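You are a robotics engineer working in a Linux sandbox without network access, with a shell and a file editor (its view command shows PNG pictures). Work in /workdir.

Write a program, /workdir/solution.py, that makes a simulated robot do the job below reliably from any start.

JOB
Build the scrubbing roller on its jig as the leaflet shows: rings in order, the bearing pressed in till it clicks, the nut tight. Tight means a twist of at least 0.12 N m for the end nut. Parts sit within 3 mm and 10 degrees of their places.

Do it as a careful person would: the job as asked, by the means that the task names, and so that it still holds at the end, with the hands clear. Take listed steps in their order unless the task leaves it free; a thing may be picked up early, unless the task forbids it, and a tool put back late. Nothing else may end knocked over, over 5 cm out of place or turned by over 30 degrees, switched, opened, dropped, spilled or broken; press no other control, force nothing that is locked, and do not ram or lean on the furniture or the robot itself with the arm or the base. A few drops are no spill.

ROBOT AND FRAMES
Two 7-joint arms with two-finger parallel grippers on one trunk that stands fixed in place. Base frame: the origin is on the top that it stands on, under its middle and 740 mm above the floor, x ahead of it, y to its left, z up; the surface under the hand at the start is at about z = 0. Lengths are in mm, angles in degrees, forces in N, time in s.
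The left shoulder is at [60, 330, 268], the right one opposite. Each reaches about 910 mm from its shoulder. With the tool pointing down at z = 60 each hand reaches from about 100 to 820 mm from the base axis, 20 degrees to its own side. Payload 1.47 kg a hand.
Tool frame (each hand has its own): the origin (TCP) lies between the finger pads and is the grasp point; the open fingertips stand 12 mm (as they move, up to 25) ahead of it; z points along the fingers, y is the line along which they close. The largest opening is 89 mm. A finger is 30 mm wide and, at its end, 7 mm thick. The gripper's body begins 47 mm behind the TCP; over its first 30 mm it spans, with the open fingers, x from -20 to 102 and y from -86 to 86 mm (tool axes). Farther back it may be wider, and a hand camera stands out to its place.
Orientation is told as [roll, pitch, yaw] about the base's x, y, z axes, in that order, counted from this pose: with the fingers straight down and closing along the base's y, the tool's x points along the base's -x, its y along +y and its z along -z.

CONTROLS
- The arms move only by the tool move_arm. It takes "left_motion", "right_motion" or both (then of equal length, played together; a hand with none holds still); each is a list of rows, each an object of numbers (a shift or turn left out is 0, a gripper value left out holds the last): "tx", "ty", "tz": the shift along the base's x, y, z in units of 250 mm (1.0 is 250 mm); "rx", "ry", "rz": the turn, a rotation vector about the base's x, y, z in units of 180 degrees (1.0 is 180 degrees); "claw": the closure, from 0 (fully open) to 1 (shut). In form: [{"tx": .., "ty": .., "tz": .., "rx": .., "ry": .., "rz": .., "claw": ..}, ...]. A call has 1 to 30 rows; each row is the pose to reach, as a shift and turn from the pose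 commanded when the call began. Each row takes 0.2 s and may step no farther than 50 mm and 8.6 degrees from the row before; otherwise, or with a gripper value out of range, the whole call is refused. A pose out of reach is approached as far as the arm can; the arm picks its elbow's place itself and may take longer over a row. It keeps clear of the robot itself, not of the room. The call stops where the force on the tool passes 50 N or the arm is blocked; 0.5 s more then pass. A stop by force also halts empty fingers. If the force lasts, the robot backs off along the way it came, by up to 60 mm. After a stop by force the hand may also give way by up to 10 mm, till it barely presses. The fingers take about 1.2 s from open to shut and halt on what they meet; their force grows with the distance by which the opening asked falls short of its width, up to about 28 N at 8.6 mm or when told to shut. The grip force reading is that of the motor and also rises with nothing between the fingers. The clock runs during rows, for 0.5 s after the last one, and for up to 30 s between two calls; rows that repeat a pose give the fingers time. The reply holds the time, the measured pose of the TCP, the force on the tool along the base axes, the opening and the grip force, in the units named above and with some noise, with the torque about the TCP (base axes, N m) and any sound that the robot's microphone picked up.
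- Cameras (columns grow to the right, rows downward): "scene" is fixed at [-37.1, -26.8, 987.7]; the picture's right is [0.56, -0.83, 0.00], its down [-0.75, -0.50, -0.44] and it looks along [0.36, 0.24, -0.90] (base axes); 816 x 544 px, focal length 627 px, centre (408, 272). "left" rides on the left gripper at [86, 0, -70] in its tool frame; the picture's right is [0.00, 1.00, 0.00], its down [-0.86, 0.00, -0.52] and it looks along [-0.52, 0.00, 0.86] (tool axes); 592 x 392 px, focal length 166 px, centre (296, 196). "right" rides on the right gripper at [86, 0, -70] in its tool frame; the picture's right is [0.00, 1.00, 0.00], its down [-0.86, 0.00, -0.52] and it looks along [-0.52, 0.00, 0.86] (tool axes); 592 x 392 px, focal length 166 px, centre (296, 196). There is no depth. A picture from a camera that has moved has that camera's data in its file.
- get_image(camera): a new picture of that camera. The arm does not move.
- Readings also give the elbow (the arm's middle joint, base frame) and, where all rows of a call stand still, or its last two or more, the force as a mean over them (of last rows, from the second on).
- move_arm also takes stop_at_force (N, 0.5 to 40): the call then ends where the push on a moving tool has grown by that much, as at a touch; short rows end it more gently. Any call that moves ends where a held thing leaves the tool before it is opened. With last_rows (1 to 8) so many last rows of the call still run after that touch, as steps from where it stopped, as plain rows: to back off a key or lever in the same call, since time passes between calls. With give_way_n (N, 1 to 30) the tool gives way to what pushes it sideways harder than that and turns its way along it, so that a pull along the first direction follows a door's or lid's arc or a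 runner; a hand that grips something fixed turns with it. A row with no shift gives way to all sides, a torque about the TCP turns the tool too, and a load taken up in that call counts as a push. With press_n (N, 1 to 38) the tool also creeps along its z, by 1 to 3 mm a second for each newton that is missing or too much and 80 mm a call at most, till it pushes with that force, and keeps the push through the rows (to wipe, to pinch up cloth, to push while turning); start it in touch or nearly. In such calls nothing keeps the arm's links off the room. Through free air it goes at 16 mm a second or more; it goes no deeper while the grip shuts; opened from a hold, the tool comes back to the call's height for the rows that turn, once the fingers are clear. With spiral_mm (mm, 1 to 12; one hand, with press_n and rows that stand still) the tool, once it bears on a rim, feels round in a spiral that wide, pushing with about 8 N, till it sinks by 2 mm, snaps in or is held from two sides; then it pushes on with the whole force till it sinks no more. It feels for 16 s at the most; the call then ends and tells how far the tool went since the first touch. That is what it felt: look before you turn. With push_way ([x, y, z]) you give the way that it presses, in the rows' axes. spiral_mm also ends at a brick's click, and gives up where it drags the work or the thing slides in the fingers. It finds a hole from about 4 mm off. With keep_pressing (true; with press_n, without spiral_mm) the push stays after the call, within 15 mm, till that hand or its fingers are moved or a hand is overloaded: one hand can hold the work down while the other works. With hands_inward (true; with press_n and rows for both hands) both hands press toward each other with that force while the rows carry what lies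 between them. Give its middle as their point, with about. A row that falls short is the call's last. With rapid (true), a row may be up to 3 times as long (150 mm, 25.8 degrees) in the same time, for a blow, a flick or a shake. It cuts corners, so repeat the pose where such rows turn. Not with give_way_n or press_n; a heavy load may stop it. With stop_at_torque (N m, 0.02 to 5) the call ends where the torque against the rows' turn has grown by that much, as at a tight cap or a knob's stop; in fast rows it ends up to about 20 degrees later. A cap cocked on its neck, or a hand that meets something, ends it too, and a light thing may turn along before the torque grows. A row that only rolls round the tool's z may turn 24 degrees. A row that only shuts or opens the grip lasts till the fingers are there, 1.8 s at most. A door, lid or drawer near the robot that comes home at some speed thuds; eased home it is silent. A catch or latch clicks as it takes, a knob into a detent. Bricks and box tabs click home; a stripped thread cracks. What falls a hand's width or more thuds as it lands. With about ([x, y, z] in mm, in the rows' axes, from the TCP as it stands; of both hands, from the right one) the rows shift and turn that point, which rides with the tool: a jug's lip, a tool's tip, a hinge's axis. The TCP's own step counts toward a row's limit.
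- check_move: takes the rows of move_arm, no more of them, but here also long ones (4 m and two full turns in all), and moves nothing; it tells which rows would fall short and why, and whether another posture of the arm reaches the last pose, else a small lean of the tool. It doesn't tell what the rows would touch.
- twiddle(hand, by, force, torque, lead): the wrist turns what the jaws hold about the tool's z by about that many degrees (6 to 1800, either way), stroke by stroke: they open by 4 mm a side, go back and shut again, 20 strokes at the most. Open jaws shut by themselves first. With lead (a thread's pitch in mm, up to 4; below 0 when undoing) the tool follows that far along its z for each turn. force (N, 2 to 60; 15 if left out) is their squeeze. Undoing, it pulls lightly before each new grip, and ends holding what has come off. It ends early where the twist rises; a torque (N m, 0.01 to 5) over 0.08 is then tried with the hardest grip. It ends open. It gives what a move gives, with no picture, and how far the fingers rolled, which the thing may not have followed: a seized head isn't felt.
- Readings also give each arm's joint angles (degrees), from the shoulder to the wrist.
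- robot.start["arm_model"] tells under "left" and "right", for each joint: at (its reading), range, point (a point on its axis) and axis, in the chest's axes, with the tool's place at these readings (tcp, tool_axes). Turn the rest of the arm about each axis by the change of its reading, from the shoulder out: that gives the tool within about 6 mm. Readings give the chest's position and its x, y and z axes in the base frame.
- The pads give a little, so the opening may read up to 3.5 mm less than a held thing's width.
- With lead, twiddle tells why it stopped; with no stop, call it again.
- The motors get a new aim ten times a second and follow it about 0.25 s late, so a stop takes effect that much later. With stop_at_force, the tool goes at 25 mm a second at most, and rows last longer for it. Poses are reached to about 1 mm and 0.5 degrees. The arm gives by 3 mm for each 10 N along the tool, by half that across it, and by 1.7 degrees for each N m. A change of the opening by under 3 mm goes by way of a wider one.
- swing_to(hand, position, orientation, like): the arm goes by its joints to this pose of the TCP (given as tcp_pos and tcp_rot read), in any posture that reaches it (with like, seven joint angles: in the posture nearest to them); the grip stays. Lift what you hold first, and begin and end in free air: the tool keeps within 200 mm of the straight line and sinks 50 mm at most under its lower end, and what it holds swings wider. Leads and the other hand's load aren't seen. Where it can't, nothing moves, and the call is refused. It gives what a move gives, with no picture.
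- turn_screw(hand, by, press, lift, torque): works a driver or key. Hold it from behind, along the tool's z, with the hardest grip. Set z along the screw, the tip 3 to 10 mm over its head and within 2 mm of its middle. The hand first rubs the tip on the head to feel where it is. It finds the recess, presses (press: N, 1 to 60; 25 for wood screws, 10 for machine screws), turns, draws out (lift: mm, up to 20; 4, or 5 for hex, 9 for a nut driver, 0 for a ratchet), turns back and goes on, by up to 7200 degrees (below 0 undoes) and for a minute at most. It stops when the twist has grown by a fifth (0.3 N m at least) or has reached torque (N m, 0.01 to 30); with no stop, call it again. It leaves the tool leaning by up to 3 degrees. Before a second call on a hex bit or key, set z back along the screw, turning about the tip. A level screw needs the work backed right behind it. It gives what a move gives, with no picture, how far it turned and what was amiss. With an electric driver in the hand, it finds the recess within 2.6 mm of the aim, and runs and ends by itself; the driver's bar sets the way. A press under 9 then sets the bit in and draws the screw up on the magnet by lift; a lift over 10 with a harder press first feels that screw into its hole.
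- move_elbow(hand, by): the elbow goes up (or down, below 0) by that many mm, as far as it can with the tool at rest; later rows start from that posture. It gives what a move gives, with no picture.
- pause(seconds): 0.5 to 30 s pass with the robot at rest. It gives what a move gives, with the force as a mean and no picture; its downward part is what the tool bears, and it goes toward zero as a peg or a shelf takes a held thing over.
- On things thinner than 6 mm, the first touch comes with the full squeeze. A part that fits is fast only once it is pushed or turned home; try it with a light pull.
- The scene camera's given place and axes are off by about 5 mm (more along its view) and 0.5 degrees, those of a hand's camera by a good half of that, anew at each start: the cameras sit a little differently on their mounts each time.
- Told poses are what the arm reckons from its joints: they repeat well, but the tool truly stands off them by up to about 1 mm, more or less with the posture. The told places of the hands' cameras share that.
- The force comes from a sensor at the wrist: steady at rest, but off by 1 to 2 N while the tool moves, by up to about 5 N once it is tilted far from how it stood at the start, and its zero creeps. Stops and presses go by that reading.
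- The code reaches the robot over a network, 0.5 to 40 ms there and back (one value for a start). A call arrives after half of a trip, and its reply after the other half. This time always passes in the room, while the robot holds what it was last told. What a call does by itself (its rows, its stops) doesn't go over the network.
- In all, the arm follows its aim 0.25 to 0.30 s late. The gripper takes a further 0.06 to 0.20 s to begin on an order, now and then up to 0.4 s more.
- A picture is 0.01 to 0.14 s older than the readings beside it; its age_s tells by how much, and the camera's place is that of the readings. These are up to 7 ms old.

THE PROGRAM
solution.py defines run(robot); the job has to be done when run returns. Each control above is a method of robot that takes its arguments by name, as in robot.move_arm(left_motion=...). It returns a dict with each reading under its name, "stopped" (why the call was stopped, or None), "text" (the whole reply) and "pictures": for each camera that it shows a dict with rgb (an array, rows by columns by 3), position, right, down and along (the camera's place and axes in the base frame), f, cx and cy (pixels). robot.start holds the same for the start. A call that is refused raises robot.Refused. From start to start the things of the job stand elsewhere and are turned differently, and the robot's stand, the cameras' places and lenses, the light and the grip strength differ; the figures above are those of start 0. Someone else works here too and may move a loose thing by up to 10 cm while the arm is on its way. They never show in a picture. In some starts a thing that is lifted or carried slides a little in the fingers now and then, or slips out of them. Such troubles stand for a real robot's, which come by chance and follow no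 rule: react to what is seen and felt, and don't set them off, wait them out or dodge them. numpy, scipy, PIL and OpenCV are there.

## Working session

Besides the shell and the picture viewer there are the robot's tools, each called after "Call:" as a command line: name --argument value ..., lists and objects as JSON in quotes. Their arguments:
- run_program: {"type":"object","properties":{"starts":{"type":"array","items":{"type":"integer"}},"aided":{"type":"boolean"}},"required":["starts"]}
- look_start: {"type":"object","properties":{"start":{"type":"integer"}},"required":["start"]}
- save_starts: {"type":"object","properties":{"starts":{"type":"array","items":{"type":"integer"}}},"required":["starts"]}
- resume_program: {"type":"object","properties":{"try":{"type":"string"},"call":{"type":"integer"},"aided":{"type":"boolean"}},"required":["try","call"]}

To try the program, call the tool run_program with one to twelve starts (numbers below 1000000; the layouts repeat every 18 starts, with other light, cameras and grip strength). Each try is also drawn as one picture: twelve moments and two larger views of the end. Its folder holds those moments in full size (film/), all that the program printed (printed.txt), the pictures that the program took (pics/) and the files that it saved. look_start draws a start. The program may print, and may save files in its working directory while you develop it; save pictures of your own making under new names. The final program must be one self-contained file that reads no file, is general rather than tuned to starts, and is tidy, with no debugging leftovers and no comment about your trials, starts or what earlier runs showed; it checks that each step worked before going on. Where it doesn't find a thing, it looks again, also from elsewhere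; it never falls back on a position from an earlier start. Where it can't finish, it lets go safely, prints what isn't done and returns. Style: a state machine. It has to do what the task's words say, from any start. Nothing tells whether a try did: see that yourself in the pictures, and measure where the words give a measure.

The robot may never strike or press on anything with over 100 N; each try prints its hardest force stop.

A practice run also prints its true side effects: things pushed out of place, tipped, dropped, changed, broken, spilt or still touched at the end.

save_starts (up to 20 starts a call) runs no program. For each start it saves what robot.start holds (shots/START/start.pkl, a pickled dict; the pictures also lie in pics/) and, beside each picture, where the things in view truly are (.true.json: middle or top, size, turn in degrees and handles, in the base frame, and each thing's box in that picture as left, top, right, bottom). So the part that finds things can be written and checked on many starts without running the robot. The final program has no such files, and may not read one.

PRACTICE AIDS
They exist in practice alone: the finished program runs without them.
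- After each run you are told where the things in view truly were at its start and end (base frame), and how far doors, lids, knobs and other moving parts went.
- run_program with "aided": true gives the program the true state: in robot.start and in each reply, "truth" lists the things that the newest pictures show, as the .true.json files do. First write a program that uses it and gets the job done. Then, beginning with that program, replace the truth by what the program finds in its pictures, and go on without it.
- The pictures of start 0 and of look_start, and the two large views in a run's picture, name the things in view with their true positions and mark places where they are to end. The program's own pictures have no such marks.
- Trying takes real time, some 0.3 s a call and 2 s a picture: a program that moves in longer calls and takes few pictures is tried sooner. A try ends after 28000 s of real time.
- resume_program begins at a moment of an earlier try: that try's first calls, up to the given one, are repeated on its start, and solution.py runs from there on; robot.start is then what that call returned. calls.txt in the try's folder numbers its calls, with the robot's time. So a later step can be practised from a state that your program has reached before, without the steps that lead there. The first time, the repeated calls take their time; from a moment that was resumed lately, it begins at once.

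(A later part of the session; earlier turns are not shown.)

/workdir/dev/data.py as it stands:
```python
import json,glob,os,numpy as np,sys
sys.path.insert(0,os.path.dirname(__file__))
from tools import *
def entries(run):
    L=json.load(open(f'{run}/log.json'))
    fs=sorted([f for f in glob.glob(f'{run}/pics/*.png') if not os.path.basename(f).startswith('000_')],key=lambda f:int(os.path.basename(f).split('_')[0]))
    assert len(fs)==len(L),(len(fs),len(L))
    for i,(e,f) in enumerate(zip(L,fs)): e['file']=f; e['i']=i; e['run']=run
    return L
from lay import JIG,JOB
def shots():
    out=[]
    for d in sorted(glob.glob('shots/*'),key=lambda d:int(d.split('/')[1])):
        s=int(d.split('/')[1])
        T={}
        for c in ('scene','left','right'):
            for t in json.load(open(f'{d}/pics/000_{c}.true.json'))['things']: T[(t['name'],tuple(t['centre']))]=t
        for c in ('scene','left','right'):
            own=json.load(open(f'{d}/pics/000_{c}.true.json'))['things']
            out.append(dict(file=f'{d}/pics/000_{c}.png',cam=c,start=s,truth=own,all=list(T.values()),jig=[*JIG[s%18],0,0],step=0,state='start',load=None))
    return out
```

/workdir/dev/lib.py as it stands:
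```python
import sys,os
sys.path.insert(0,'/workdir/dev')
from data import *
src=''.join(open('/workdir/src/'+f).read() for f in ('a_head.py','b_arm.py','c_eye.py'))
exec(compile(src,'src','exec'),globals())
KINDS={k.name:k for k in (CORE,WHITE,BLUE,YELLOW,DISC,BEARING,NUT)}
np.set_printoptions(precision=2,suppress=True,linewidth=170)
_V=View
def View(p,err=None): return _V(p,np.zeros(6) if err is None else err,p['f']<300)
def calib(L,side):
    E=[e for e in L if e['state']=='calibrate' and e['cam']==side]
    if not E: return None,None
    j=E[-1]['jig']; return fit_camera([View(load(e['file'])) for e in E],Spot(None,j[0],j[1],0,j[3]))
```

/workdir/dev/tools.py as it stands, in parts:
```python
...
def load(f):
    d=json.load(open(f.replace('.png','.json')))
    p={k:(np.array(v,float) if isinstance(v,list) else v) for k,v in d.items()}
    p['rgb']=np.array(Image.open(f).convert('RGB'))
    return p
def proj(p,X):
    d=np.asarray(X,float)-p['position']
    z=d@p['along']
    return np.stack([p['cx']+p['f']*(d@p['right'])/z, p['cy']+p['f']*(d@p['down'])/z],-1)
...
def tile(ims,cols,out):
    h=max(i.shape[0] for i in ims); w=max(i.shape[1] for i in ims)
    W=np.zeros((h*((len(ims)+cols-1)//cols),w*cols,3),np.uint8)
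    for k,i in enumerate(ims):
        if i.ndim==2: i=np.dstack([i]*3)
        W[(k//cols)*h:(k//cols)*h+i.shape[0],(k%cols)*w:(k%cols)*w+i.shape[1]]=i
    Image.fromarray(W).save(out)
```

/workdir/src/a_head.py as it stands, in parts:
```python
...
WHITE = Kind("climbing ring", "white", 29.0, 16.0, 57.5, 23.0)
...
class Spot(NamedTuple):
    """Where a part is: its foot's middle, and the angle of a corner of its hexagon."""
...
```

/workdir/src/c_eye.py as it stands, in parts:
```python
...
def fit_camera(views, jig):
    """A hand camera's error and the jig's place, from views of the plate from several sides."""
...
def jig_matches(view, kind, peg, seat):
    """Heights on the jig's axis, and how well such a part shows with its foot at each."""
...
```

Call:
run_program --starts '[1008,1009,1010,1011,1012,1013,1014,1015,1016,1017,1018,1019]'

```text
start 1008: the program ran to its end; ended at 820 s after 334 calls; force stops 0; side effects: none; picture: runs/030_start1008/film.png
truly, at the start (base frame, mm): roller core middle [395.0, 89.0, 94.0], turned 165.0 degrees; climbing ring middle [457.0, 328.0, 8.0], turned -172.0 degrees; blue brush ring middle [197.0, 98.0, 9.0], turned -151.0 degrees; yellow brush ring middle [142.0, 234.0, 9.0], turned 89.0 degrees; blue brush ring middle [235.0, 248.0, 9.0], turned -62.0 degrees; blue brush ring middle [363.0, -171.0, 9.0], turned -142.0 degrees; yellow brush ring middle [361.0, -38.0, 9.0], turned 122.0 degrees; blue brush ring middle [185.0, 404.0, 9.0], turned 37.0 degrees; climbing ring middle [509.0, 82.0, 8.0], turned -73.0 degrees; end disc middle [321.0, 484.0, 8.0], turned 115.0 degrees; roller bearing middle [477.0, 154.0, 4.0], turned -13.0 degrees; end nut middle [305.0, 41.0, 8.0], turned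 30.0 degrees; roller leaflet middle [662.0, 206.0, 133.0], turned -89.0 degrees; carton of skimmer baskets middle [655.0, -200.0, 70.0], turned -94.0 degrees; carton of backwash hose middle [655.0, 650.0, 40.0], turned -92.0 degrees
truly, at the end (base frame, mm): roller core middle [350.0, 200.0, 108.0], turned -152.0 degrees; climbing ring middle [350.0, 200.0, 42.0], turned -154.0 degrees; blue brush ring middle [350.0, 200.0, 95.0], turned -89.0 degrees; yellow brush ring middle [350.0, 200.0, 77.0], turned 91.0 degrees; blue brush ring middle [350.0, 200.0, 59.0], turned -89.0 degrees; blue brush ring middle [350.0, 200.0, 149.0], turned -90.0 degrees; yellow brush ring middle [350.0, 200.0, 131.0], turned 149.0 degrees; blue brush ring middle [350.0, 200.0, 113.0], turned -35.0 degrees; climbing ring middle [350.0, 200.0, 166.0], turned -31.0 degrees; end disc middle [350.0, 200.0, 182.0], turned 87.0 degrees; roller bearing middle [350.0, 200.0, 189.0], turned 85.0 degrees; end nut middle [350.0, 200.0, 202.0], turned -41.0 degrees; valve rotor middle [290.0, 890.0, 50.0], turned -60.0 degrees
The roller core is in place.
The climbing ring is in place.
The blue brush ring is in place.
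The yellow brush ring is in place.
The blue brush ring is in place.
The blue brush ring is in place.
The yellow brush ring is in place.
The blue brush ring is in place.
The climbing ring is in place.
The end disc is in place.
The roller bearing is in place.
The end nut is in place.
The roller is built: rings in order, bearing clicked in, nut tight.

start 1009: the program ran to its end; ended at 765 s after 326 calls; force stops 0; side effects: none; picture: runs/030_start1009/film.png
truly, at the start (base frame, mm): roller core middle [478.0, 56.0, 94.0], turned -143.0 degrees; climbing ring middle [224.0, 254.0, 8.0], turned -4.0 degrees; blue brush ring middle [76.0, 100.0, 9.0], turned -54.0 degrees; yellow brush ring middle [356.0, 330.0, 9.0], turned -48.0 degrees; blue brush ring middle [408.0, 516.0, 9.0], turned -2.0 degrees; blue brush ring middle [274.0, -81.0, 9.0], turned -179.0 degrees; yellow brush ring middle [374.0, -108.0, 9.0], turned -59.0 degrees; blue brush ring middle [491.0, 411.0, 9.0], turned -100.0 degrees; climbing ring middle [484.0, 290.0, 8.0], turned 175.0 degrees; end disc middle [232.0, 408.0, 8.0], turned 177.0 degrees; roller bearing middle [263.0, 336.0, 4.0], turned -121.0 degrees; end nut middle [334.0, 80.0, 8.0], turned 158.0 degrees; roller leaflet middle [664.0, 200.0, 133.0], turned -90.0 degrees; carton of skimmer baskets middle [655.0, -200.0, 70.0], turned -94.0 degrees
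truly, at the end (base frame, mm): climbing ring middle [350.0, 200.0, 42.0], turned 25.0 degrees; blue brush ring middle [350.0, 200.0, 113.0], turned -154.0 degrees; yellow brush ring middle [350.0, 200.0, 77.0], turned -157.0 degrees; blue brush ring middle [350.0, 200.0, 149.0], turned -35.0 degrees; blue brush ring middle [350.0, 200.0, 95.0], turned -149.0 degrees; yellow brush ring middle [350.0, 200.0, 131.0], turned -34.0 degrees; blue brush ring middle [350.0, 200.0, 59.0], turned 83.0 degrees; climbing ring middle [350.0, 200.0, 166.0], turned -34.0 degrees; end disc middle [350.0, 200.0, 182.0], turned 143.0 degrees; roller bearing middle [350.0, 200.0, 189.0], turned -152.0 degrees; end nut middle [350.0, 200.0, 202.0], turned 104.0 degrees
The roller core is in place.
Setback: the climbing ring slipped out of the hand.
The climbing ring is in place.
The blue brush ring is in place.
The yellow brush ring is in place.
The blue brush ring is in place.
The blue brush ring is in place.
The yellow brush ring is in place.
The blue brush ring is in place.
The climbing ring is in place.
The end disc is in place.
The roller bearing is in place.
The end nut is in place.
The roller is built: rings in order, bearing clicked in, nut tight.

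start 1010: the program ran to its end; ended at 264 s after 164 calls; force stops 0; side effects: none; picture: runs/030_start1010/film.png
truly, at the start (base frame, mm): roller core middle [231.0, 2.0, 94.0], turned 131.0 degrees; climbing ring middle [155.0, 194.0, 8.0], turned 32.0 degrees; blue brush ring middle [486.0, -205.0, 9.0], turned -68.0 degrees; yellow brush ring middle [221.0, 337.0, 9.0], turned 71.0 degrees; blue brush ring middle [312.0, 461.0, 9.0], turned -33.0 degrees; blue brush ring middle [504.0, 57.0, 9.0], turned -32.0 degrees; yellow brush ring middle [115.0, -2.0, 9.0], turned -168.0 degrees; blue brush ring middle [370.0, 238.0, 9.0], turned -34.0 degrees; climbing ring middle [347.0, -197.0, 8.0], turned 98.0 degrees; end disc middle [423.0, 381.0, 8.0], turned 85.0 degrees; roller bearing middle [527.0, 340.0, 4.0], turned -12.0 degrees; end nut middle [422.0, 19.0, 8.0], turned -151.0 degrees; roller leaflet middle [665.0, 84.0, 133.0], turned -90.0 degrees; carton of backwash hose middle [655.0, 550.0, 40.0], turned -92.0 degrees
truly, at the end (base frame, mm): roller core middle [350.0, 100.0, 108.0], turned 152.0 degrees; climbing ring middle [350.0, 100.0, 42.0], turned 94.0 degrees; blue brush ring middle [486.0, -205.0, 9.0], turned -68.0 degrees; yellow brush ring middle [221.0, 337.0, 9.0], turned 71.0 degrees; blue brush ring middle [312.0, 461.0, 9.0], turned -33.0 degrees; blue brush ring middle [504.0, 57.0, 9.0], turned -32.0 degrees; yellow brush ring middle [115.0, -2.0, 9.0], turned -168.0 degrees; blue brush ring middle [370.0, 238.0, 9.0], turned -34.0 degrees; climbing ring middle [347.0, -197.0, 8.0], turned 98.0 degrees; end disc middle [423.0, 381.0, 8.0], turned 85.0 degrees; roller bearing middle [527.0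, 340.0, 4.0], turned -12.0 degrees; end nut middle [422.0, 19.0, 8.0], turned -151.0 degrees
The roller core is in place.
Setback: the climbing ring does not sit in its place.
Setback: the climbing ring does not sit in its place.
Setback: the climbing ring does not sit in its place.
Setback: the climbing ring does not sit in its place.
Setback: the climbing ring does not sit in its place.
Setback: the climbing ring does not sit in its place.
Setback: the climbing ring does not sit in its place.
Setback: the climbing ring does not sit in its place.
Giving up. Not done: climbing ring, blue brush ring, yellow brush ring, blue brush ring, blue brush ring, yellow brush ring, blue brush ring, climbing ring, end disc, roller bearing, end nut

start 1011: the program ran to its end; ended at 847 s after 339 calls; force stops 0; side effects: none; picture: runs/030_start1011/film.png
truly, at the start (base frame, mm): roller core middle [97.0, 1.0, 94.0], turned 177.0 degrees; climbing ring middle [437.0, -75.0, 8.0], turned -170.0 degrees; blue brush ring middle [337.0, 163.0, 9.0], turned -6.0 degrees; yellow brush ring middle [460.0, 253.0, 9.0], turned 28.0 degrees; blue brush ring middle [349.0, 271.0, 9.0], turned -127.0 degrees; blue brush ring middle [180.0, -150.0, 9.0], turned -65.0 degrees; yellow brush ring middle [44.0, -196.0, 9.0], turned -138.0 degrees; blue brush ring middle [222.0, 259.0, 9.0], turned 134.0 degrees; climbing ring middle [395.0, -259.0, 8.0], turned -107.0 degrees; end disc middle [189.0, 2.0, 8.0], turned -139.0 degrees; roller bearing middle [153.0, 152.0, 4.0], turned 49.0 degrees; end nut middle [356.0, -119.0, 8.0], turned 127.0 degrees; roller leaflet middle [614.0, 50.0, 133.0], turned -90.0 degrees; carton of skimmer baskets middle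 [605.0, -350.0, 70.0], turned -94.0 degrees; carton of backwash hose middle [605.0, 500.0, 40.0], turned -92.0 degrees
truly, at the end (base frame, mm): climbing ring middle [300.0, 50.0, 42.0], turned 88.0 degrees; blue brush ring middle [300.0, 50.0, 59.0], turned -32.0 degrees; yellow brush ring middle [300.0, 50.0, 77.0], turned 28.0 degrees; blue brush ring middle [300.0, 50.0, 113.0], turned -150.0 degrees; blue brush ring middle [300.0, 50.0, 149.0], turned -32.0 degrees; yellow brush ring middle [300.0, 50.0, 131.0], turned -92.0 degrees; blue brush ring middle [300.0, 50.0, 95.0], turned 88.0 degrees; climbing ring middle [300.0, 50.0, 166.0], turned -91.0 degrees; end disc middle [300.0, 50.0, 182.0], turned 148.0 degrees; roller bearing middle [300.0, 50.0, 189.0], turned 14.0 degrees; end nut middle [300.0, 50.0, 202.0], turned 36.0 degrees; valve rotor middle [240.0, 740.0, 50.0], turned -60.0 degrees; thrust collar middle [185.0, 838.0, 4.0], turned -90.0 degrees; valve lid middle [409.0, 755.0, 28.0], turned -90.0 degrees; spider gasket middle [225.0, 945.0, 9.0], turned -70.0 degrees
The roller core is in place.
The climbing ring is in place.
The blue brush ring is in place.
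The yellow brush ring is in place.
The blue brush ring is in place.
The blue brush ring is in place.
The yellow brush ring is in place.
The blue brush ring is in place.
The climbing ring is in place.
The end disc is in place.
The roller bearing is in place.
The end nut is in place.
The roller is built: rings in order, bearing clicked in, nut tight.

start 1012: the program ran to its end; ended at 1756 s after 433 calls; force stops 0; side effects: none; picture: runs/030_start1012/film.png
truly, at the start (base frame, mm): roller core middle [482.0, 54.0, 94.0], turned -73.0 degrees; climbing ring middle [286.0, 135.0, 8.0], turned 2.0 degrees; blue brush ring middle [227.0, -134.0, 9.0], turned -141.0 degrees; yellow brush ring middle [286.0, -39.0, 9.0], turned 13.0 degrees; blue brush ring middle [467.0, 308.0, 9.0], turned -172.0 degrees; blue brush ring middle [408.0, -173.0, 9.0], turned 103.0 degrees; yellow brush ring middle [163.0, -261.0, 9.0], turned 125.0 degrees; blue brush ring middle [335.0, 241.0, 9.0], turned 173.0 degrees; climbing ring middle [173.0, 144.0, 8.0], turned 57.0 degrees; end disc middle [302.0, 322.0, 8.0], turned -1.0 degrees; roller bearing middle [347.0, 394.0, 4.0], turned -126.0 degrees; end nut middle [400.0, 119.0, 8.0], turned 35.0 degrees; carton of skimmer baskets middle [655.0, -350.0, 70.0], turned -94.0 degrees; roller leaflet middle [644.0, 63.0, 133.0], turned -92.0 degrees
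truly, at the end (base frame, mm): roller core middle [350.0, 50.0, 108.0], turned -94.0 degrees; climbing ring middle [350.0, 50.0, 42.0], turned -94.0 degrees; blue brush ring middle [350.0, 50.0, 95.0], turned -94.0 degrees; yellow brush ring middle [350.0, 50.0, 77.0], turned 86.0 degrees; blue brush ring middle [350.0, 50.0, 149.0], turned -93.0 degrees; blue brush ring middle [350.0, 50.0, 113.0], turned 86.0 degrees; yellow brush ring middle [350.0, 50.0, 131.0], turned 146.0 degrees; blue brush ring middle [350.0, 50.0, 59.0], turned 146.0 degrees; climbing ring middle [350.0, 50.0, 166.0], turned 86.0 degrees; end disc middle [350.0, 50.0, 182.0], turned -39.0 degrees; end nut middle [350.0, 51.0, 201.0], turned 15.0 degrees; valve rotor middle [290.0, 740.0, 50.0], turned -60.0 degrees; thrust collar middle [235.0, 838.0, 4.0], turned -90.0 degrees; valve lid middle [459.0, 755.0, 28.0], turned -90.0 degrees
The roller core is in place.
The climbing ring is in place.
The blue brush ring is in place.
The yellow brush ring is in place.
The blue brush ring is in place.
The blue brush ring is in place.
The yellow brush ring is in place.
The blue brush ring is in place.
The climbing ring is in place.
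The end disc is in place.
The roller bearing is in place.
Setback: the end nut slipped out of the hand.
Setback: the nut did not come tight.
Setback: the nut did not come tight.
Setback: the nut did not come tight.
Setback: the nut did not come tight.
Setback: no end nut is to be seen.
Setback: no end nut is to be seen.
Setback: no end nut is to be seen.
Giving up. Not done: end nut

start 1013: the program ran to its end; ended at 717 s after 295 calls; force stops 0; side effects: none; picture: runs/030_start1013/film.png
truly, at the start (base frame, mm): roller core middle [344.0, -187.0, 94.0], turned -155.0 degrees; climbing ring middle [175.0, 91.0, 8.0], turned 63.0 degrees; blue brush ring middle [197.0, -20.0, 9.0], turned -72.0 degrees; yellow brush ring middle [115.0, 231.0, 9.0], turned -57.0 degrees; blue brush ring middle [333.0, 209.0, 9.0], turned 128.0 degrees; blue brush ring middle [373.0, -340.0, 9.0], turned 100.0 degrees; yellow brush ring middle [358.0, -66.0, 9.0], turned 79.0 degrees; blue brush ring middle [451.0, 297.0, 9.0], turned -47.0 degrees; climbing ring middle [61.0, -103.0, 8.0], turned 51.0 degrees; end disc middle [447.0, 103.0, 8.0], turned 7.0 degrees; roller bearing middle [274.0, 423.0, 4.0], turned -28.0 degrees; end nut middle [448.0, -116.0, 8.0], turned -154.0 degrees; roller leaflet middle [614.0, 50.0, 133.0], turned -90.0 degrees; carton of skimmer baskets middle [605.0, -350.0, 70.0], turned -94.0 degrees; carton of backwash hose middle [605.0, 500.0, 40.0], turned -92.0 degrees
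truly, at the end (base frame, mm): climbing ring middle [300.0, 50.0, 42.0], turned 89.0 degrees; blue brush ring middle [300.0, 50.0, 59.0], turned -36.0 degrees; yellow brush ring middle [300.0, 50.0, 131.0], turned -93.0 degrees; blue brush ring middle [300.0, 50.0, 95.0], turned 84.0 degrees; blue brush ring middle [300.0, 50.0, 149.0], turned 147.0 degrees; yellow brush ring middle [300.0, 50.0, 77.0], turned 24.0 degrees; blue brush ring middle [300.0, 50.0, 113.0], turned -28.0 degrees; climbing ring middle [300.0, 50.0, 166.0], turned 148.0 degrees; end disc middle [300.0, 50.0, 182.0], turned -91.0 degrees; roller bearing middle [300.0, 50.0, 189.0], turned -129.0 degrees; end nut middle [300.0, 50.0, 202.0], turned -151.0 degrees; valve rotor middle [240.0, 740.0, 50.0], turned -60.0 degrees; valve lid middle [409.0, 755.0, 28.0], turned -90.0 degrees
The roller core is in place.
The climbing ring is in place.
The blue brush ring is in place.
The yellow brush ring is in place.
The blue brush ring is in place.
The blue brush ring is in place.
The yellow brush ring is in place.
The blue brush ring is in place.
The climbing ring is in place.
The end disc is in place.
The roller bearing is in place.
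The end nut is in place.
The roller is built: rings in order, bearing clicked in, nut tight.

start 1014: the program ran to its end; ended at 860 s after 371 calls; force stops 0; side effects: none; picture: runs/030_start1014/film.png
truly, at the start (base frame, mm): roller core middle [366.0, 66.0, 94.0], turned 26.0 degrees; climbing ring middle [150.0, 267.0, 8.0], turned 96.0 degrees; blue brush ring middle [200.0, 104.0, 9.0], turned -66.0 degrees; yellow brush ring middle [279.0, 307.0, 9.0], turned 61.0 degrees; blue brush ring middle [470.0, 156.0, 9.0], turned -121.0 degrees; blue brush ring middle [316.0, -166.0, 9.0], turned 125.0 degrees; yellow brush ring middle [475.0, -39.0, 9.0], turned 53.0 degrees; blue brush ring middle [245.0, 408.0, 9.0], turned -155.0 degrees; climbing ring middle [477.0, 361.0, 8.0], turned -118.0 degrees; end disc middle [387.0, 322.0, 8.0], turned 28.0 degrees; roller bearing middle [345.0, 476.0, 4.0], turned 124.0 degrees; end nut middle [457.0, 37.0, 8.0], turned -162.0 degrees; roller leaflet middle [664.0, 200.0, 133.0], turned -90.0 degrees; carton of backwash hose middle [655.0, 650.0, 40.0], turned -92.0 degrees; carton of skimmer baskets middle [655.0, -200.0, 70.0], turned -94.0 degrees
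truly, at the end (base frame, mm): roller core middle [350.0, 200.0, 108.0], turned 87.0 degrees; climbing ring middle [350.0, 200.0, 42.0], turned 28.0 degrees; blue brush ring middle [350.0, 200.0, 95.0], turned -31.0 degrees; yellow brush ring middle [350.0, 200.0, 77.0], turned -92.0 degrees; blue brush ring middle [350.0, 200.0, 59.0], turned -92.0 degrees; blue brush ring middle [350.0, 200.0, 149.0], turned 149.0 degrees; yellow brush ring middle [350.0, 200.0, 131.0], turned -31.0 degrees; blue brush ring middle [350.0, 200.0, 113.0], turned 149.0 degrees; climbing ring middle [350.0, 200.0, 166.0], turned 145.0 degrees; end disc middle [350.0, 200.0, 182.0], turned -33.0 degrees; roller bearing middle [350.0, 200.0, 189.0], turned 92.0 degrees; end nut middle [350.0, 200.0, 202.0], turned 109.0 degrees; valve rotor middle [290.0, 890.0, 50.0], turned -60.0 degrees
The roller core is in place.
Setback: the climbing ring is not under the hand.
The climbing ring is in place.
The blue brush ring is in place.
Setback: the yellow brush ring slipped out of the hand.
The yellow brush ring is in place.
The blue brush ring is in place.
The blue brush ring is in place.
The yellow brush ring is in place.
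The blue brush ring is in place.
Setback: the climbing ring slipped out of the hand.
The climbing ring is in place.
The end disc is in place.
The roller bearing is in place.
The end nut is in place.
The roller is built: rings in order, bearing clicked in, nut tight.

start 1015: the program ran to its end; ended at 676 s after 272 calls; force stops 0; side effects: none; picture: runs/030_start1015/film.png
truly, at the start (base frame, mm): roller core middle [334.0, 84.0, 94.0], turned 120.0 degrees; climbing ring middle [249.0, 466.0, 8.0], turned 149.0 degrees; blue brush ring middle [491.0, -92.0, 9.0], turned 99.0 degrees; yellow brush ring middle [227.0, 48.0, 9.0], turned -94.0 degrees; blue brush ring middle [452.0, 330.0, 9.0], turned 67.0 degrees; blue brush ring middle [321.0, 331.0, 9.0], turned 81.0 degrees; yellow brush ring middle [355.0, -32.0, 9.0], turned -99.0 degrees; blue brush ring middle [349.0, 430.0, 9.0], turned -160.0 degrees; climbing ring middle [355.0, -135.0, 8.0], turned -79.0 degrees; end disc middle [448.0, 71.0, 8.0], turned -119.0 degrees; roller bearing middle [358.0, 563.0, 4.0], turned -108.0 degrees; end nut middle [459.0, 201.0, 8.0], turned -74.0 degrees; roller leaflet middle [620.0, 220.0, 133.0], turned -90.0 degrees; carton of skimmer baskets middle [655.0, -200.0, 70.0], turned -94.0 degrees
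truly, at the end (base frame, mm): roller core middle [350.0, 200.0, 108.0], turned 147.0 degrees; climbing ring middle [350.0, 200.0, 42.0], turned 88.0 degrees; blue brush ring middle [350.0, 200.0, 149.0], turned -151.0 degrees; yellow brush ring middle [350.0, 200.0, 77.0], turned -32.0 degrees; blue brush ring middle [350.0, 200.0, 95.0], turned -92.0 degrees; blue brush ring middle [350.0, 200.0, 59.0], turned -32.0 degrees; yellow brush ring middle [350.0, 200.0, 131.0], turned -89.0 degrees; blue brush ring middle [350.0, 200.0, 113.0], turned 148.0 degrees; climbing ring middle [350.0, 200.0, 166.0], turned -31.0 degrees; end disc middle [350.0, 200.0, 182.0], turned -32.0 degrees; roller bearing middle [350.0, 200.0, 189.0], turned 161.0 degrees; end nut middle [350.0, 200.0, 202.0], turned 105.0 degrees; valve rotor middle [290.0, 890.0, 50.0], turned -60.0 degrees
The roller core is in place.
The climbing ring is in place.
The blue brush ring is in place.
The yellow brush ring is in place.
The blue brush ring is in place.
The blue brush ring is in place.
The yellow brush ring is in place.
The blue brush ring is in place.
The climbing ring is in place.
The end disc is in place.
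The roller bearing is in place.
The end nut is in place.
The roller is built: rings in order, bearing clicked in, nut tight.

start 1016: the program ran to its end; ended at 708 s after 295 calls; force stops 0; side effects: none; picture: runs/030_start1016/film.png
truly, at the start (base frame, mm): roller core middle [252.0, 93.0, 94.0], turned -102.0 degrees; climbing ring middle [455.0, 266.0, 8.0], turned -172.0 degrees; blue brush ring middle [156.0, 56.0, 9.0], turned 143.0 degrees; yellow brush ring middle [279.0, 362.0, 9.0], turned 10.0 degrees; blue brush ring middle [371.0, 349.0, 9.0], turned 107.0 degrees; blue brush ring middle [424.0, -223.0, 9.0], turned 134.0 degrees; yellow brush ring middle [395.0, -111.0, 9.0], turned 70.0 degrees; blue brush ring middle [316.0, 188.0, 9.0], turned -31.0 degrees; climbing ring middle [489.0, -20.0, 8.0], turned -19.0 degrees; end disc middle [401.0, 178.0, 8.0], turned 119.0 degrees; roller bearing middle [169.0, 193.0, 4.0], turned 95.0 degrees; end nut middle [491.0, 132.0, 8.0], turned -81.0 degrees; roller leaflet middle [664.0, 50.0, 133.0], turned -90.0 degrees; carton of backwash hose middle [655.0, 500.0, 40.0], turned -92.0 degrees
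truly, at the end (base frame, mm): climbing ring middle [350.0, 50.0, 166.0], turned 147.0 degrees; blue brush ring middle [350.0, 50.0, 95.0], turned 148.0 degrees; yellow brush ring middle [350.0, 50.0, 131.0], turned -34.0 degrees; blue brush ring middle [350.0, 50.0, 149.0], turned 29.0 degrees; blue brush ring middle [350.0, 50.0, 113.0], turned 150.0 degrees; yellow brush ring middle [350.0, 50.0, 77.0], turned 88.0 degrees; blue brush ring middle [350.0, 50.0, 59.0], turned -32.0 degrees; climbing ring middle [350.0, 50.0, 42.0], turned -153.0 degrees; end disc middle [350.0, 50.0, 182.0], turned 89.0 degrees; roller bearing middle [350.0, 50.0, 189.0], turned 114.0 degrees; end nut middle [350.0, 50.0, 202.0], turned -51.0 degrees; valve rotor middle [290.0, 740.0, 50.0], turned -60.0 degrees; valve lid middle [459.0, 755.0, 28.0], turned -90.0 degrees
The roller core is in place.
The climbing ring is in place.
The blue brush ring is in place.
The yellow brush ring is in place.
The blue brush ring is in place.
The blue brush ring is in place.
The yellow brush ring is in place.
The blue brush ring is in place.
The climbing ring is in place.
The end disc is in place.
The roller bearing is in place.
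The end nut is in place.
The roller is built: rings in order, bearing clicked in, nut tight.

start 1017: the program ran to its end; ended at 777 s after 333 calls; force stops 0; side effects: none; picture: runs/030_start1017/film.png
truly, at the start (base frame, mm): roller core middle [441.0, -358.0, 94.0], turned 97.0 degrees; climbing ring middle [351.0, -388.0, 8.0], turned -70.0 degrees; blue brush ring middle [321.0, -563.0, 9.0], turned -68.0 degrees; yellow brush ring middle [210.0, 166.0, 9.0], turned -145.0 degrees; blue brush ring middle [345.0, 20.0, 9.0], turned -152.0 degrees; blue brush ring middle [228.0, -423.0, 9.0], turned -27.0 degrees; yellow brush ring middle [266.0, -97.0, 9.0], turned 71.0 degrees; blue brush ring middle [473.0, -229.0, 9.0], turned 149.0 degrees; climbing ring middle [196.0, -279.0, 8.0], turned 150.0 degrees; end disc middle [488.0, -44.0, 8.0], turned 20.0 degrees; roller bearing middle [442.0, -132.0, 4.0], turned 77.0 degrees; end nut middle [510.0, -367.0, 8.0], turned -67.0 degrees; carton of skimmer baskets middle [655.0, -600.0, 70.0], turned -94.0 degrees; roller leaflet middle [649.0, -190.0, 133.0], turned -89.0 degrees
truly, at the end (base frame, mm): roller core middle [350.0, -200.0, 108.0], turned 146.0 degrees; climbing ring middle [350.0, -200.0, 166.0], turned -33.0 degrees; blue brush ring middle [350.0, -200.0, 149.0], turned -34.0 degrees; yellow brush ring middle [350.0, -200.0, 131.0], turned 146.0 degrees; blue brush ring middle [350.0, -200.0, 95.0], turned -154.0 degrees; blue brush ring middle [350.0, -200.0, 113.0], turned 26.0 degrees; yellow brush ring middle [350.0, -200.0, 77.0], turned 26.0 degrees; blue brush ring middle [350.0, -200.0, 59.0], turned -37.0 degrees; climbing ring middle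 [350.0, -200.0, 42.0], turned -94.0 degrees; end disc middle [350.0, -200.0, 182.0], turned -94.0 degrees; roller bearing middle [350.0, -200.0, 189.0], turned 36.0 degrees; end nut middle [350.0, -200.0, 202.0], turned -94.0 degrees; thrust collar middle [235.0, 588.0, 4.0], turned -90.0 degrees; spider gasket middle [275.0, 695.0, 9.0], turned -70.0 degrees; valve rotor middle [290.0, 490.0, 50.0], turned -60.0 degrees; valve lid middle [459.0, 505.0, 28.0], turned -90.0 degrees
The roller core is in place.
The climbing ring is in place.
The blue brush ring is in place.
The yellow brush ring is in place.
The blue brush ring is in place.
The blue brush ring is in place.
The yellow brush ring is in place.
The blue brush ring is in place.
The climbing ring is in place.
The end disc is in place.
The roller bearing is in place.
The end nut is in place.
The roller is built: rings in order, bearing clicked in, nut tight.

start 1018: the program ran to its end; ended at 847 s after 361 calls; force stops 0; side effects: none; picture: runs/030_start1018/film.png
truly, at the start (base frame, mm): roller core middle [488.0, 21.0, 94.0], turned -69.0 degrees; climbing ring middle [402.0, 467.0, 8.0], turned 125.0 degrees; blue brush ring middle [222.0, 229.0, 9.0], turned -99.0 degrees; yellow brush ring middle [413.0, 278.0, 9.0], turned -163.0 degrees; blue brush ring middle [201.0, 376.0, 9.0], turned 116.0 degrees; blue brush ring middle [381.0, -5.0, 9.0], turned 9.0 degrees; yellow brush ring middle [473.0, -122.0, 9.0], turned -44.0 degrees; blue brush ring middle [103.0, 515.0, 9.0], turned 99.0 degrees; climbing ring middle [153.0, -19.0, 8.0], turned 135.0 degrees; end disc middle [501.0, 447.0, 8.0], turned 169.0 degrees; roller bearing middle [521.0, 291.0, 4.0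], turned -56.0 degrees; end nut middle [511.0, 182.0, 8.0], turned -142.0 degrees; carton of skimmer baskets middle [655.0, -200.0, 70.0], turned -94.0 degrees; roller leaflet middle [664.0, 200.0, 133.0], turned -90.0 degrees; carton of backwash hose middle [655.0, 650.0, 40.0], turned -92.0 degrees
truly, at the end (base frame, mm): roller core middle [350.0, 200.0, 108.0], turned -32.0 degrees; climbing ring middle [350.0, 200.0, 42.0], turned 87.0 degrees; blue brush ring middle [350.0, 200.0, 59.0], turned -94.0 degrees; yellow brush ring middle [350.0, 200.0, 77.0], turned 146.0 degrees; blue brush ring middle [350.0, 200.0, 113.0], turned 86.0 degrees; blue brush ring middle [350.0, 200.0, 95.0], turned 26.0 degrees; yellow brush ring middle [350.0, 200.0, 131.0], turned 86.0 degrees; blue brush ring middle [350.0, 200.0, 149.0], turned -36.0 degrees; climbing ring middle [350.0, 200.0, 166.0], turned 150.0 degrees; end disc middle [350.0, 200.0, 182.0], turned -33.0 degrees; roller bearing middle [350.0, 200.0, 189.0], turned -13.0 degrees; end nut middle [350.0, 200.0, 202.0], turned 131.0 degrees; valve rotor middle [290.0, 890.0, 50.0], turned -60.0 degrees
The roller core is in place.
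The climbing ring is in place.
The blue brush ring is in place.
The yellow brush ring is in place.
The blue brush ring is in place.
The blue brush ring is in place.
The yellow brush ring is in place.
The blue brush ring is in place.
The climbing ring is in place.
The end disc is in place.
The roller bearing is in place.
The end nut is in place.
The roller is built: rings in order, bearing clicked in, nut tight.

start 1019: the program ran to its end; ended at 804 s after 347 calls; force stops 0; side effects: none; picture: runs/030_start1019/film.png
truly, at the start (base frame, mm): roller core middle [469.0, -243.0, 94.0], turned 95.0 degrees; climbing ring middle [133.0, -135.0, 8.0], turned -102.0 degrees; blue brush ring middle [457.0, -599.0, 9.0], turned -16.0 degrees; yellow brush ring middle [506.0, -24.0, 9.0], turned 16.0 degrees; blue brush ring middle [142.0, -26.0, 9.0], turned 58.0 degrees; blue brush ring middle [207.0, -431.0, 9.0], turned -62.0 degrees; yellow brush ring middle [116.0, -524.0, 9.0], turned -81.0 degrees; blue brush ring middle [183.0, -254.0, 9.0], turned 55.0 degrees; climbing ring middle [294.0, -185.0, 8.0], turned 127.0 degrees; end disc middle [229.0, -346.0, 8.0], turned 116.0 degrees; roller bearing middle [425.0, -408.0, 4.0], turned -72.0 degrees; end nut middle [305.0, -382.0, 8.0], turned 146.0 degrees; carton of backwash hose middle [655.0, 150.0, 40.0], turned -92.0 degrees; roller leaflet middle [634.0, -321.0, 133.0], turned -88.0 degrees
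truly, at the end (base frame, mm): roller core middle [350.0, -300.0, 108.0], turned 86.0 degrees; climbing ring middle [350.0, -300.0, 166.0], turned -153.0 degrees; blue brush ring middle [350.0, -300.0, 113.0], turned 26.0 degrees; yellow brush ring middle [350.0, -300.0, 77.0], turned -30.0 degrees; blue brush ring middle [350.0, -300.0, 149.0], turned 26.0 degrees; blue brush ring middle [350.0, -300.0, 95.0], turned -34.0 degrees; yellow brush ring middle [350.0, -300.0, 131.0], turned -32.0 degrees; blue brush ring middle [350.0, -300.0, 59.0], turned 25.0 degrees; climbing ring middle [350.0, -300.0, 42.0], turned 25.0 degrees; end disc middle [350.0, -300.0, 182.0], turned 146.0 degrees; roller bearing middle [350.0, -300.0, 189.0], turned -47.0 degrees; end nut middle [350.0, -300.0, 202.0], turned 167.0 degrees; valve rotor middle [290.0, 390.0, 50.0], turned -60.0 degrees
The roller core is in place.
The climbing ring is in place.
Setback: the jaws did not close well on the blue brush ring.
The blue brush ring is in place.
The yellow brush ring is in place.
The blue brush ring is in place.
The blue brush ring is in place.
The yellow brush ring is in place.
The blue brush ring is in place.
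The climbing ring is in place.
The end disc is in place.
The roller bearing is in place.
The end nut is in place.
The roller is built: rings in order, bearing clicked in, nut tight.
```

```bash
cd /workdir; ls runs/030_start1010/pics/*.png | xargs -n1 basename | tr '\n' ' '; echo; tail -95 runs/030_start1012/calls.txt | head -50 | tr '\n' ';'; echo; ls runs/030_start1012/pics/*.png | tail -62 | head -22 | xargs -n1 basename | tr '\n' ' '; cat dev/tools.py | head -40
```

```text
000_left.png 000_right.png 000_scene.png 005_scene.png 007_left.png 011_left.png 014_left.png 016_left.png 022_right.png 024_right.png 027_right.png 036_right.png 039_right.png 043_right.png 045_right.png 050_right.png 072_left.png 077_left.png 094_left.png 098_left.png 101_left.png 106_left.png 136_left.png 140_left.png 142_left.png 143_left.png 148_left.png 150_left.png 151_left.png 156_left.png 158_left.png 159_left.png 164_left.png 166_left.png 167_left.png 171_left.png 174_left.png 175_left.png 179_left.png 181_left.png 182_left.png 187_left.png 189_left.png 190_left.png 
339 1439.7 s twiddle;340 1501.3 s twiddle;341 1562.8 s twiddle;342 1624.4 s twiddle;343 1625.3 s move_arm;344 1626.1 s move_arm;345 1628.3 s move_arm;346 1628.3 s get_image;347 1633.5 s move_arm;348 1633.5 s get_image;349 1637.9 s move_arm;350 1637.9 s get_image;351 1640.1 s move_arm;352 1640.1 s get_image;353 1641.9 s move_arm;354 1641.9 s get_image;355 1645.7 s move_arm;356 1645.7 s get_image;357 1647.4 s move_arm;358 1647.4 s get_image;359 1650.0 s move_arm;360 1650.0 s get_image;361 1651.2 s move_arm;362 1656.1 s move_arm;363 1656.2 s get_image;364 1659.1 s move_arm;365 1659.1 s get_image;366 1660.9 s move_arm;367 1660.9 s get_image;368 1664.8 s move_arm;369 1664.8 s get_image;370 1667.2 s move_arm;371 1667.2 s get_image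;372 1670.3 s move_arm;373 1670.3 s get_image;374 1671.9 s move_arm;375 1671.9 s get_image;376 1673.1 s move_arm;377 1673.1 s get_image;378 1677.5 s move_arm;379 1677.6 s get_image;380 1679.7 s move_arm;381 1679.7 s get_image;382 1682.2 s move_arm;383 1682.2 s get_image;384 1686.8 s move_arm;385 1686.8 s get_image;386 1689.2 s move_arm;387 1689.3 s get_image;388 1692.5 s move_arm;
281_left.png 283_left.png 285_left.png 289_left.png 294_left.png 299_left.png 301_left.png 303_left.png 308_left.png 317_left.png 322_left.png 325_left.png 334_left.png 341_left.png 344_left.png 347_left.png 352_left.png 367_left.png 380_left.png 392_left.png 403_left.png 405_scene.png import json, numpy as np, cv2
from PIL import Image
def load(f):
    d=json.load(open(f.replace('.png','.json')))
    p={k:(np.array(v,float) if isinstance(v,list) else v) for k,v in d.items()}
    p['rgb']=np.array(Image.open(f).convert('RGB'))
    return p
def proj(p,X):
    d=np.asarray(X,float)-p['position']
    z=d@p['along']
    return np.stack([p['cx']+p['f']*(d@p['right'])/z, p['cy']+p['f']*(d@p['down'])/z],-1)
def ray(p,u,v):
    d=p['along']+p['right']*(u-p['cx'])/p['f']+p['down']*(v-p['cy'])/p['f']
    return d/np.linalg.norm(d)
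def back(p,u,v,z):
    d=ray(p,u,v); return p['position']+d*(z-p['position'][2])/d[2]
def plane(p,c,e1,e2,half,res,grid=0):
    """image columns along e1, rows along e2"""
    hx,hy=(half,half) if np.isscalar(half) else half
    gx=np.arange(-hx,hx+1e-6,res); gy=np.arange(-hy,hy+1e-6,res)
    X=np.array(c,float)+gx[None,:,None]*np.array(e1,float)+gy[:,None,None]*np.array(e2,float)
    uv=(proj(p,X)-0.5).astype(np.float32)
    im=cv2.remap(p['rgb'],uv[...,0],uv[...,1],cv2.INTER_CUBIC)
    if grid:
        for a in np.arange(-(hx//grid)*grid,hx+1e-6,grid):
            for b in np.arange(-(hy//grid)*grid,hy+1e-6,grid):
                cv2.circle(im,(int(round((a+hx)/res)),int(round((b+hy)/res))),2 if (a==0 or b==0) else 1,(255,0,255),-1)
    return im
def top(p,c,half,res,grid=0): return plane(p,c,[1,0,0],[0,-1,0],half,res,grid)
def gam(im,g=0.6): return (255*(im/255.)**g).astype(np.uint8)
def tile(ims,cols,out):
    h=max(i.shape[0] for i in ims); w=max(i.shape[1] for i in ims)
    W=np.zeros((h*((len(ims)+cols-1)//cols),w*cols,3),np.uint8)
    for k,i in enumerate(ims):
        if i.ndim==2: i=np.dstack([i]*3)
        W[(k//cols)*h:(k//cols)*h+i.shape[0],(k%cols)*w:(k%cols)*w+i.shape[1]]=i
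    Image.fromarray(W).save(out)
```

```bash
cd /workdir; python - <<'P'
import sys; sys.path.insert(0,'dev')
from tools import *
ims=[]
for n in ('140','142','143','150','151'):
    p=load(f'runs/030_start1010/pics/{n}_left.png'); u,v=proj(p,[350,100,50]).astype(int)
    c=p['rgb'][max(v-70,0):v+70,u-70:u+70]; ims.append(cv2.resize(c,None,fx=1.8,fy=1.8,interpolation=cv2.INTER_CUBIC)); print(n,p['position'])
for n in ('334','341','344','347','352','367','380','392','403'):
    p=load(f'runs/030_start1012/pics/{n}_left.png'); u,v=proj(p,[350,50,200]).astype(int); u=int(np.clip(u,40,550)); v=int(np.clip(v,40,350))
    c=p['rgb'][v-40:v+40,u-40:u+40]; im=cv2.resize(c,(252,252),interpolation=cv2.INTER_CUBIC); cv2.putText(im,n,(2,14),0,0.5,(255,0,255)); ims.append(im); print(n,p['position'])
tile(ims,5,'v/m.png')
P
sed -n 300,345p runs/030_start1012/calls.txt | tr '\n' ';'
```

```text
140 [431.1 132.7 327.9]
142 [430.3 132.4 228.2]
143 [430.3 132.4 228.2]
150 [338.2  15.4 227.9]
151 [338.   15.4 227.9]
334 [479.7 296.5 274.8]
341 [493.6 125.5 326.7]
344 [490.3 128.2 135.4]
347 [494.5 127.2  95.5]
352 [371.8 133.7 328.1]
367 [330.8 -34.  327.3]
380 [412.5  -9.7 327.9]
392 [434.   74.  327.2]
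403 [330.2 -33.3 327.5]
300 595.6 s move_arm;301 595.6 s get_image;302 596.4 s move_arm;303 598.5 s move_arm;304 598.6 s get_image;305 600.2 s move_arm;306 602.9 s move_arm;307 606.7 s move_arm;308 606.7 s get_image;309 608.5 s move_arm;310 610.9 s move_arm;311 617.2 s move_arm;312 678.5 s twiddle;313 740.4 s twiddle;314 802.5 s twiddle;315 864.4 s twiddle;316 865.4 s move_arm;317 866.1 s move_arm;318 868.1 s move_arm;319 868.1 s get_image;320 870.4 s move_arm;321 932.9 s twiddle;322 995.5 s twiddle;323 1058.5 s twiddle;324 1121.6 s twiddle;325 1122.5 s move_arm;326 1123.3 s move_arm;327 1125.5 s move_arm;328 1125.5 s get_image;329 1127.8 s move_arm;330 1190.9 s twiddle;331 1253.9 s twiddle;332 1316.3 s twiddle;333 1379.3 s twiddle;334 1380.7 s move_arm;335 1381.5 s move_arm;336 1383.7 s move_arm;337 1383.7 s get_image;338 1386.1 s move_arm;339 1439.7 s twiddle;340 1501.3 s twiddle;341 1562.8 s twiddle;342 1624.4 s twiddle;343 1625.3 s move_arm;344 1626.1 s move_arm;345 1628.3 s move_arm;
```

View /workdir/v/m.png

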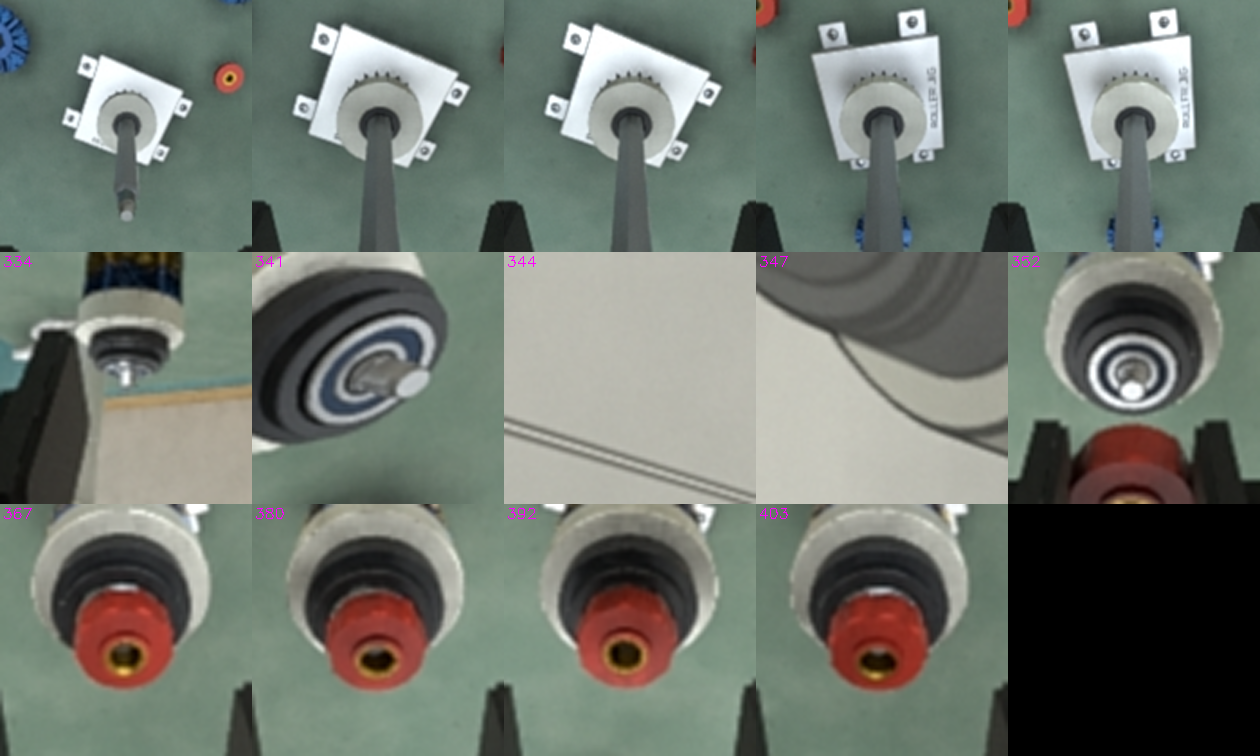

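```bash
cd /workdir; cat dev/ev_height.py; cat > /tmp/h.py <<'P'
import sys; sys.path.insert(0,'dev')
from lib import *
R='runs/030_start1010/pics/'
err,jig=fit_camera([View(load(R+n+'_left.png')) for n in ('007','011','014','016')],Spot(None,350,100,0,0)); print(err,jig)
for n in ('106','140','142','150','158','166'):
    v=View(load(R+n+'_left.png'),err); h,m=jig_matches(v,WHITE,jig,34)
    print(n,v.position[2].round(),'best',h[m.argmax()],m.max().round(2),'|',' '.join(f'{a:.0f}:{b:.2f}' for a,b in zip(h[:80:6],m[:80:6])))
P
python /tmp/h.py
```

```text
import sys,collections; sys.path.insert(0,'dev')
from lib import *
for run in sys.argv[1:]:
    L=entries(run); cal={s:calib(L,s) for s in ('left','right')}
    for e in L:
        if e['state'] not in('check','inspect') or e['cam']=='scene': continue
        err,peg=cal[e['cam']]; v=View(load(e['file']),err); out=''
        for st in (e['step'],e['step']+1):
            if st>11: continue
            kind,seat=STEPS[st]; H,M=jig_matches(v,kind,peg,seat); i=M.argmax()
            m2=M[np.abs(H-H[i])>7].max(); m3=M[H>seat-9].max()
            out+=f"  {kind.name[:8]:8s} d {H[i]-seat:6.1f} m {M[i]:.2f} 2nd {m2:.2f} above {m3:.2f} |"
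        print(run[5:],e['step'],e['state'],e['cam'][0],round(e['tcp'][2]),out)
[-0.35  9.47 -3.4   1.37 -0.02  0.34] Spot(kind=None, x=np.float64(350.1742230613688), y=np.float64(100.15243720647544), z=0.0, angle=np.float64(-0.529130117496557))
106 336.0 best 49.5 0.25 | 10:0.18 13:0.17 16:0.16 19:0.16 22:0.16 25:0.17 28:0.16 31:0.15 34:0.16 37:0.18 40:0.20 43:0.23 46:0.24 49:0.25
140 336.0 best 42.5 0.42 | 10:0.29 13:0.32 16:0.34 19:0.35 22:0.37 25:0.39 28:0.41 31:0.40 34:0.38 37:0.39 40:0.41 43:0.42 46:0.40 49:0.36
142 236.0 best 44.5 0.41 | 10:0.14 13:0.15 16:0.15 19:0.15 22:0.20 25:0.25 28:0.27 31:0.28 34:0.30 37:0.34 40:0.39 43:0.41 46:0.40 49:0.36
150 236.0 best 43.5 0.42 | 10:0.10 13:0.10 16:0.10 19:0.12 22:0.17 25:0.20 28:0.22 31:0.23 34:0.26 37:0.30 40:0.37 43:0.42 46:0.40 49:0.34
158 236.0 best 44.0 0.43 | 10:0.12 13:0.13 16:0.13 19:0.16 22:0.21 25:0.25 28:0.26 31:0.27 34:0.28 37:0.34 40:0.40 43:0.43 46:0.41 49:0.34
166 237.0 best 44.0 0.43 | 10:0.13 13:0.14 16:0.14 19:0.16 22:0.20 25:0.25 28:0.27 31:0.29 34:0.31 37:0.34 40:0.39 43:0.42 46:0.41 49:0.35
```

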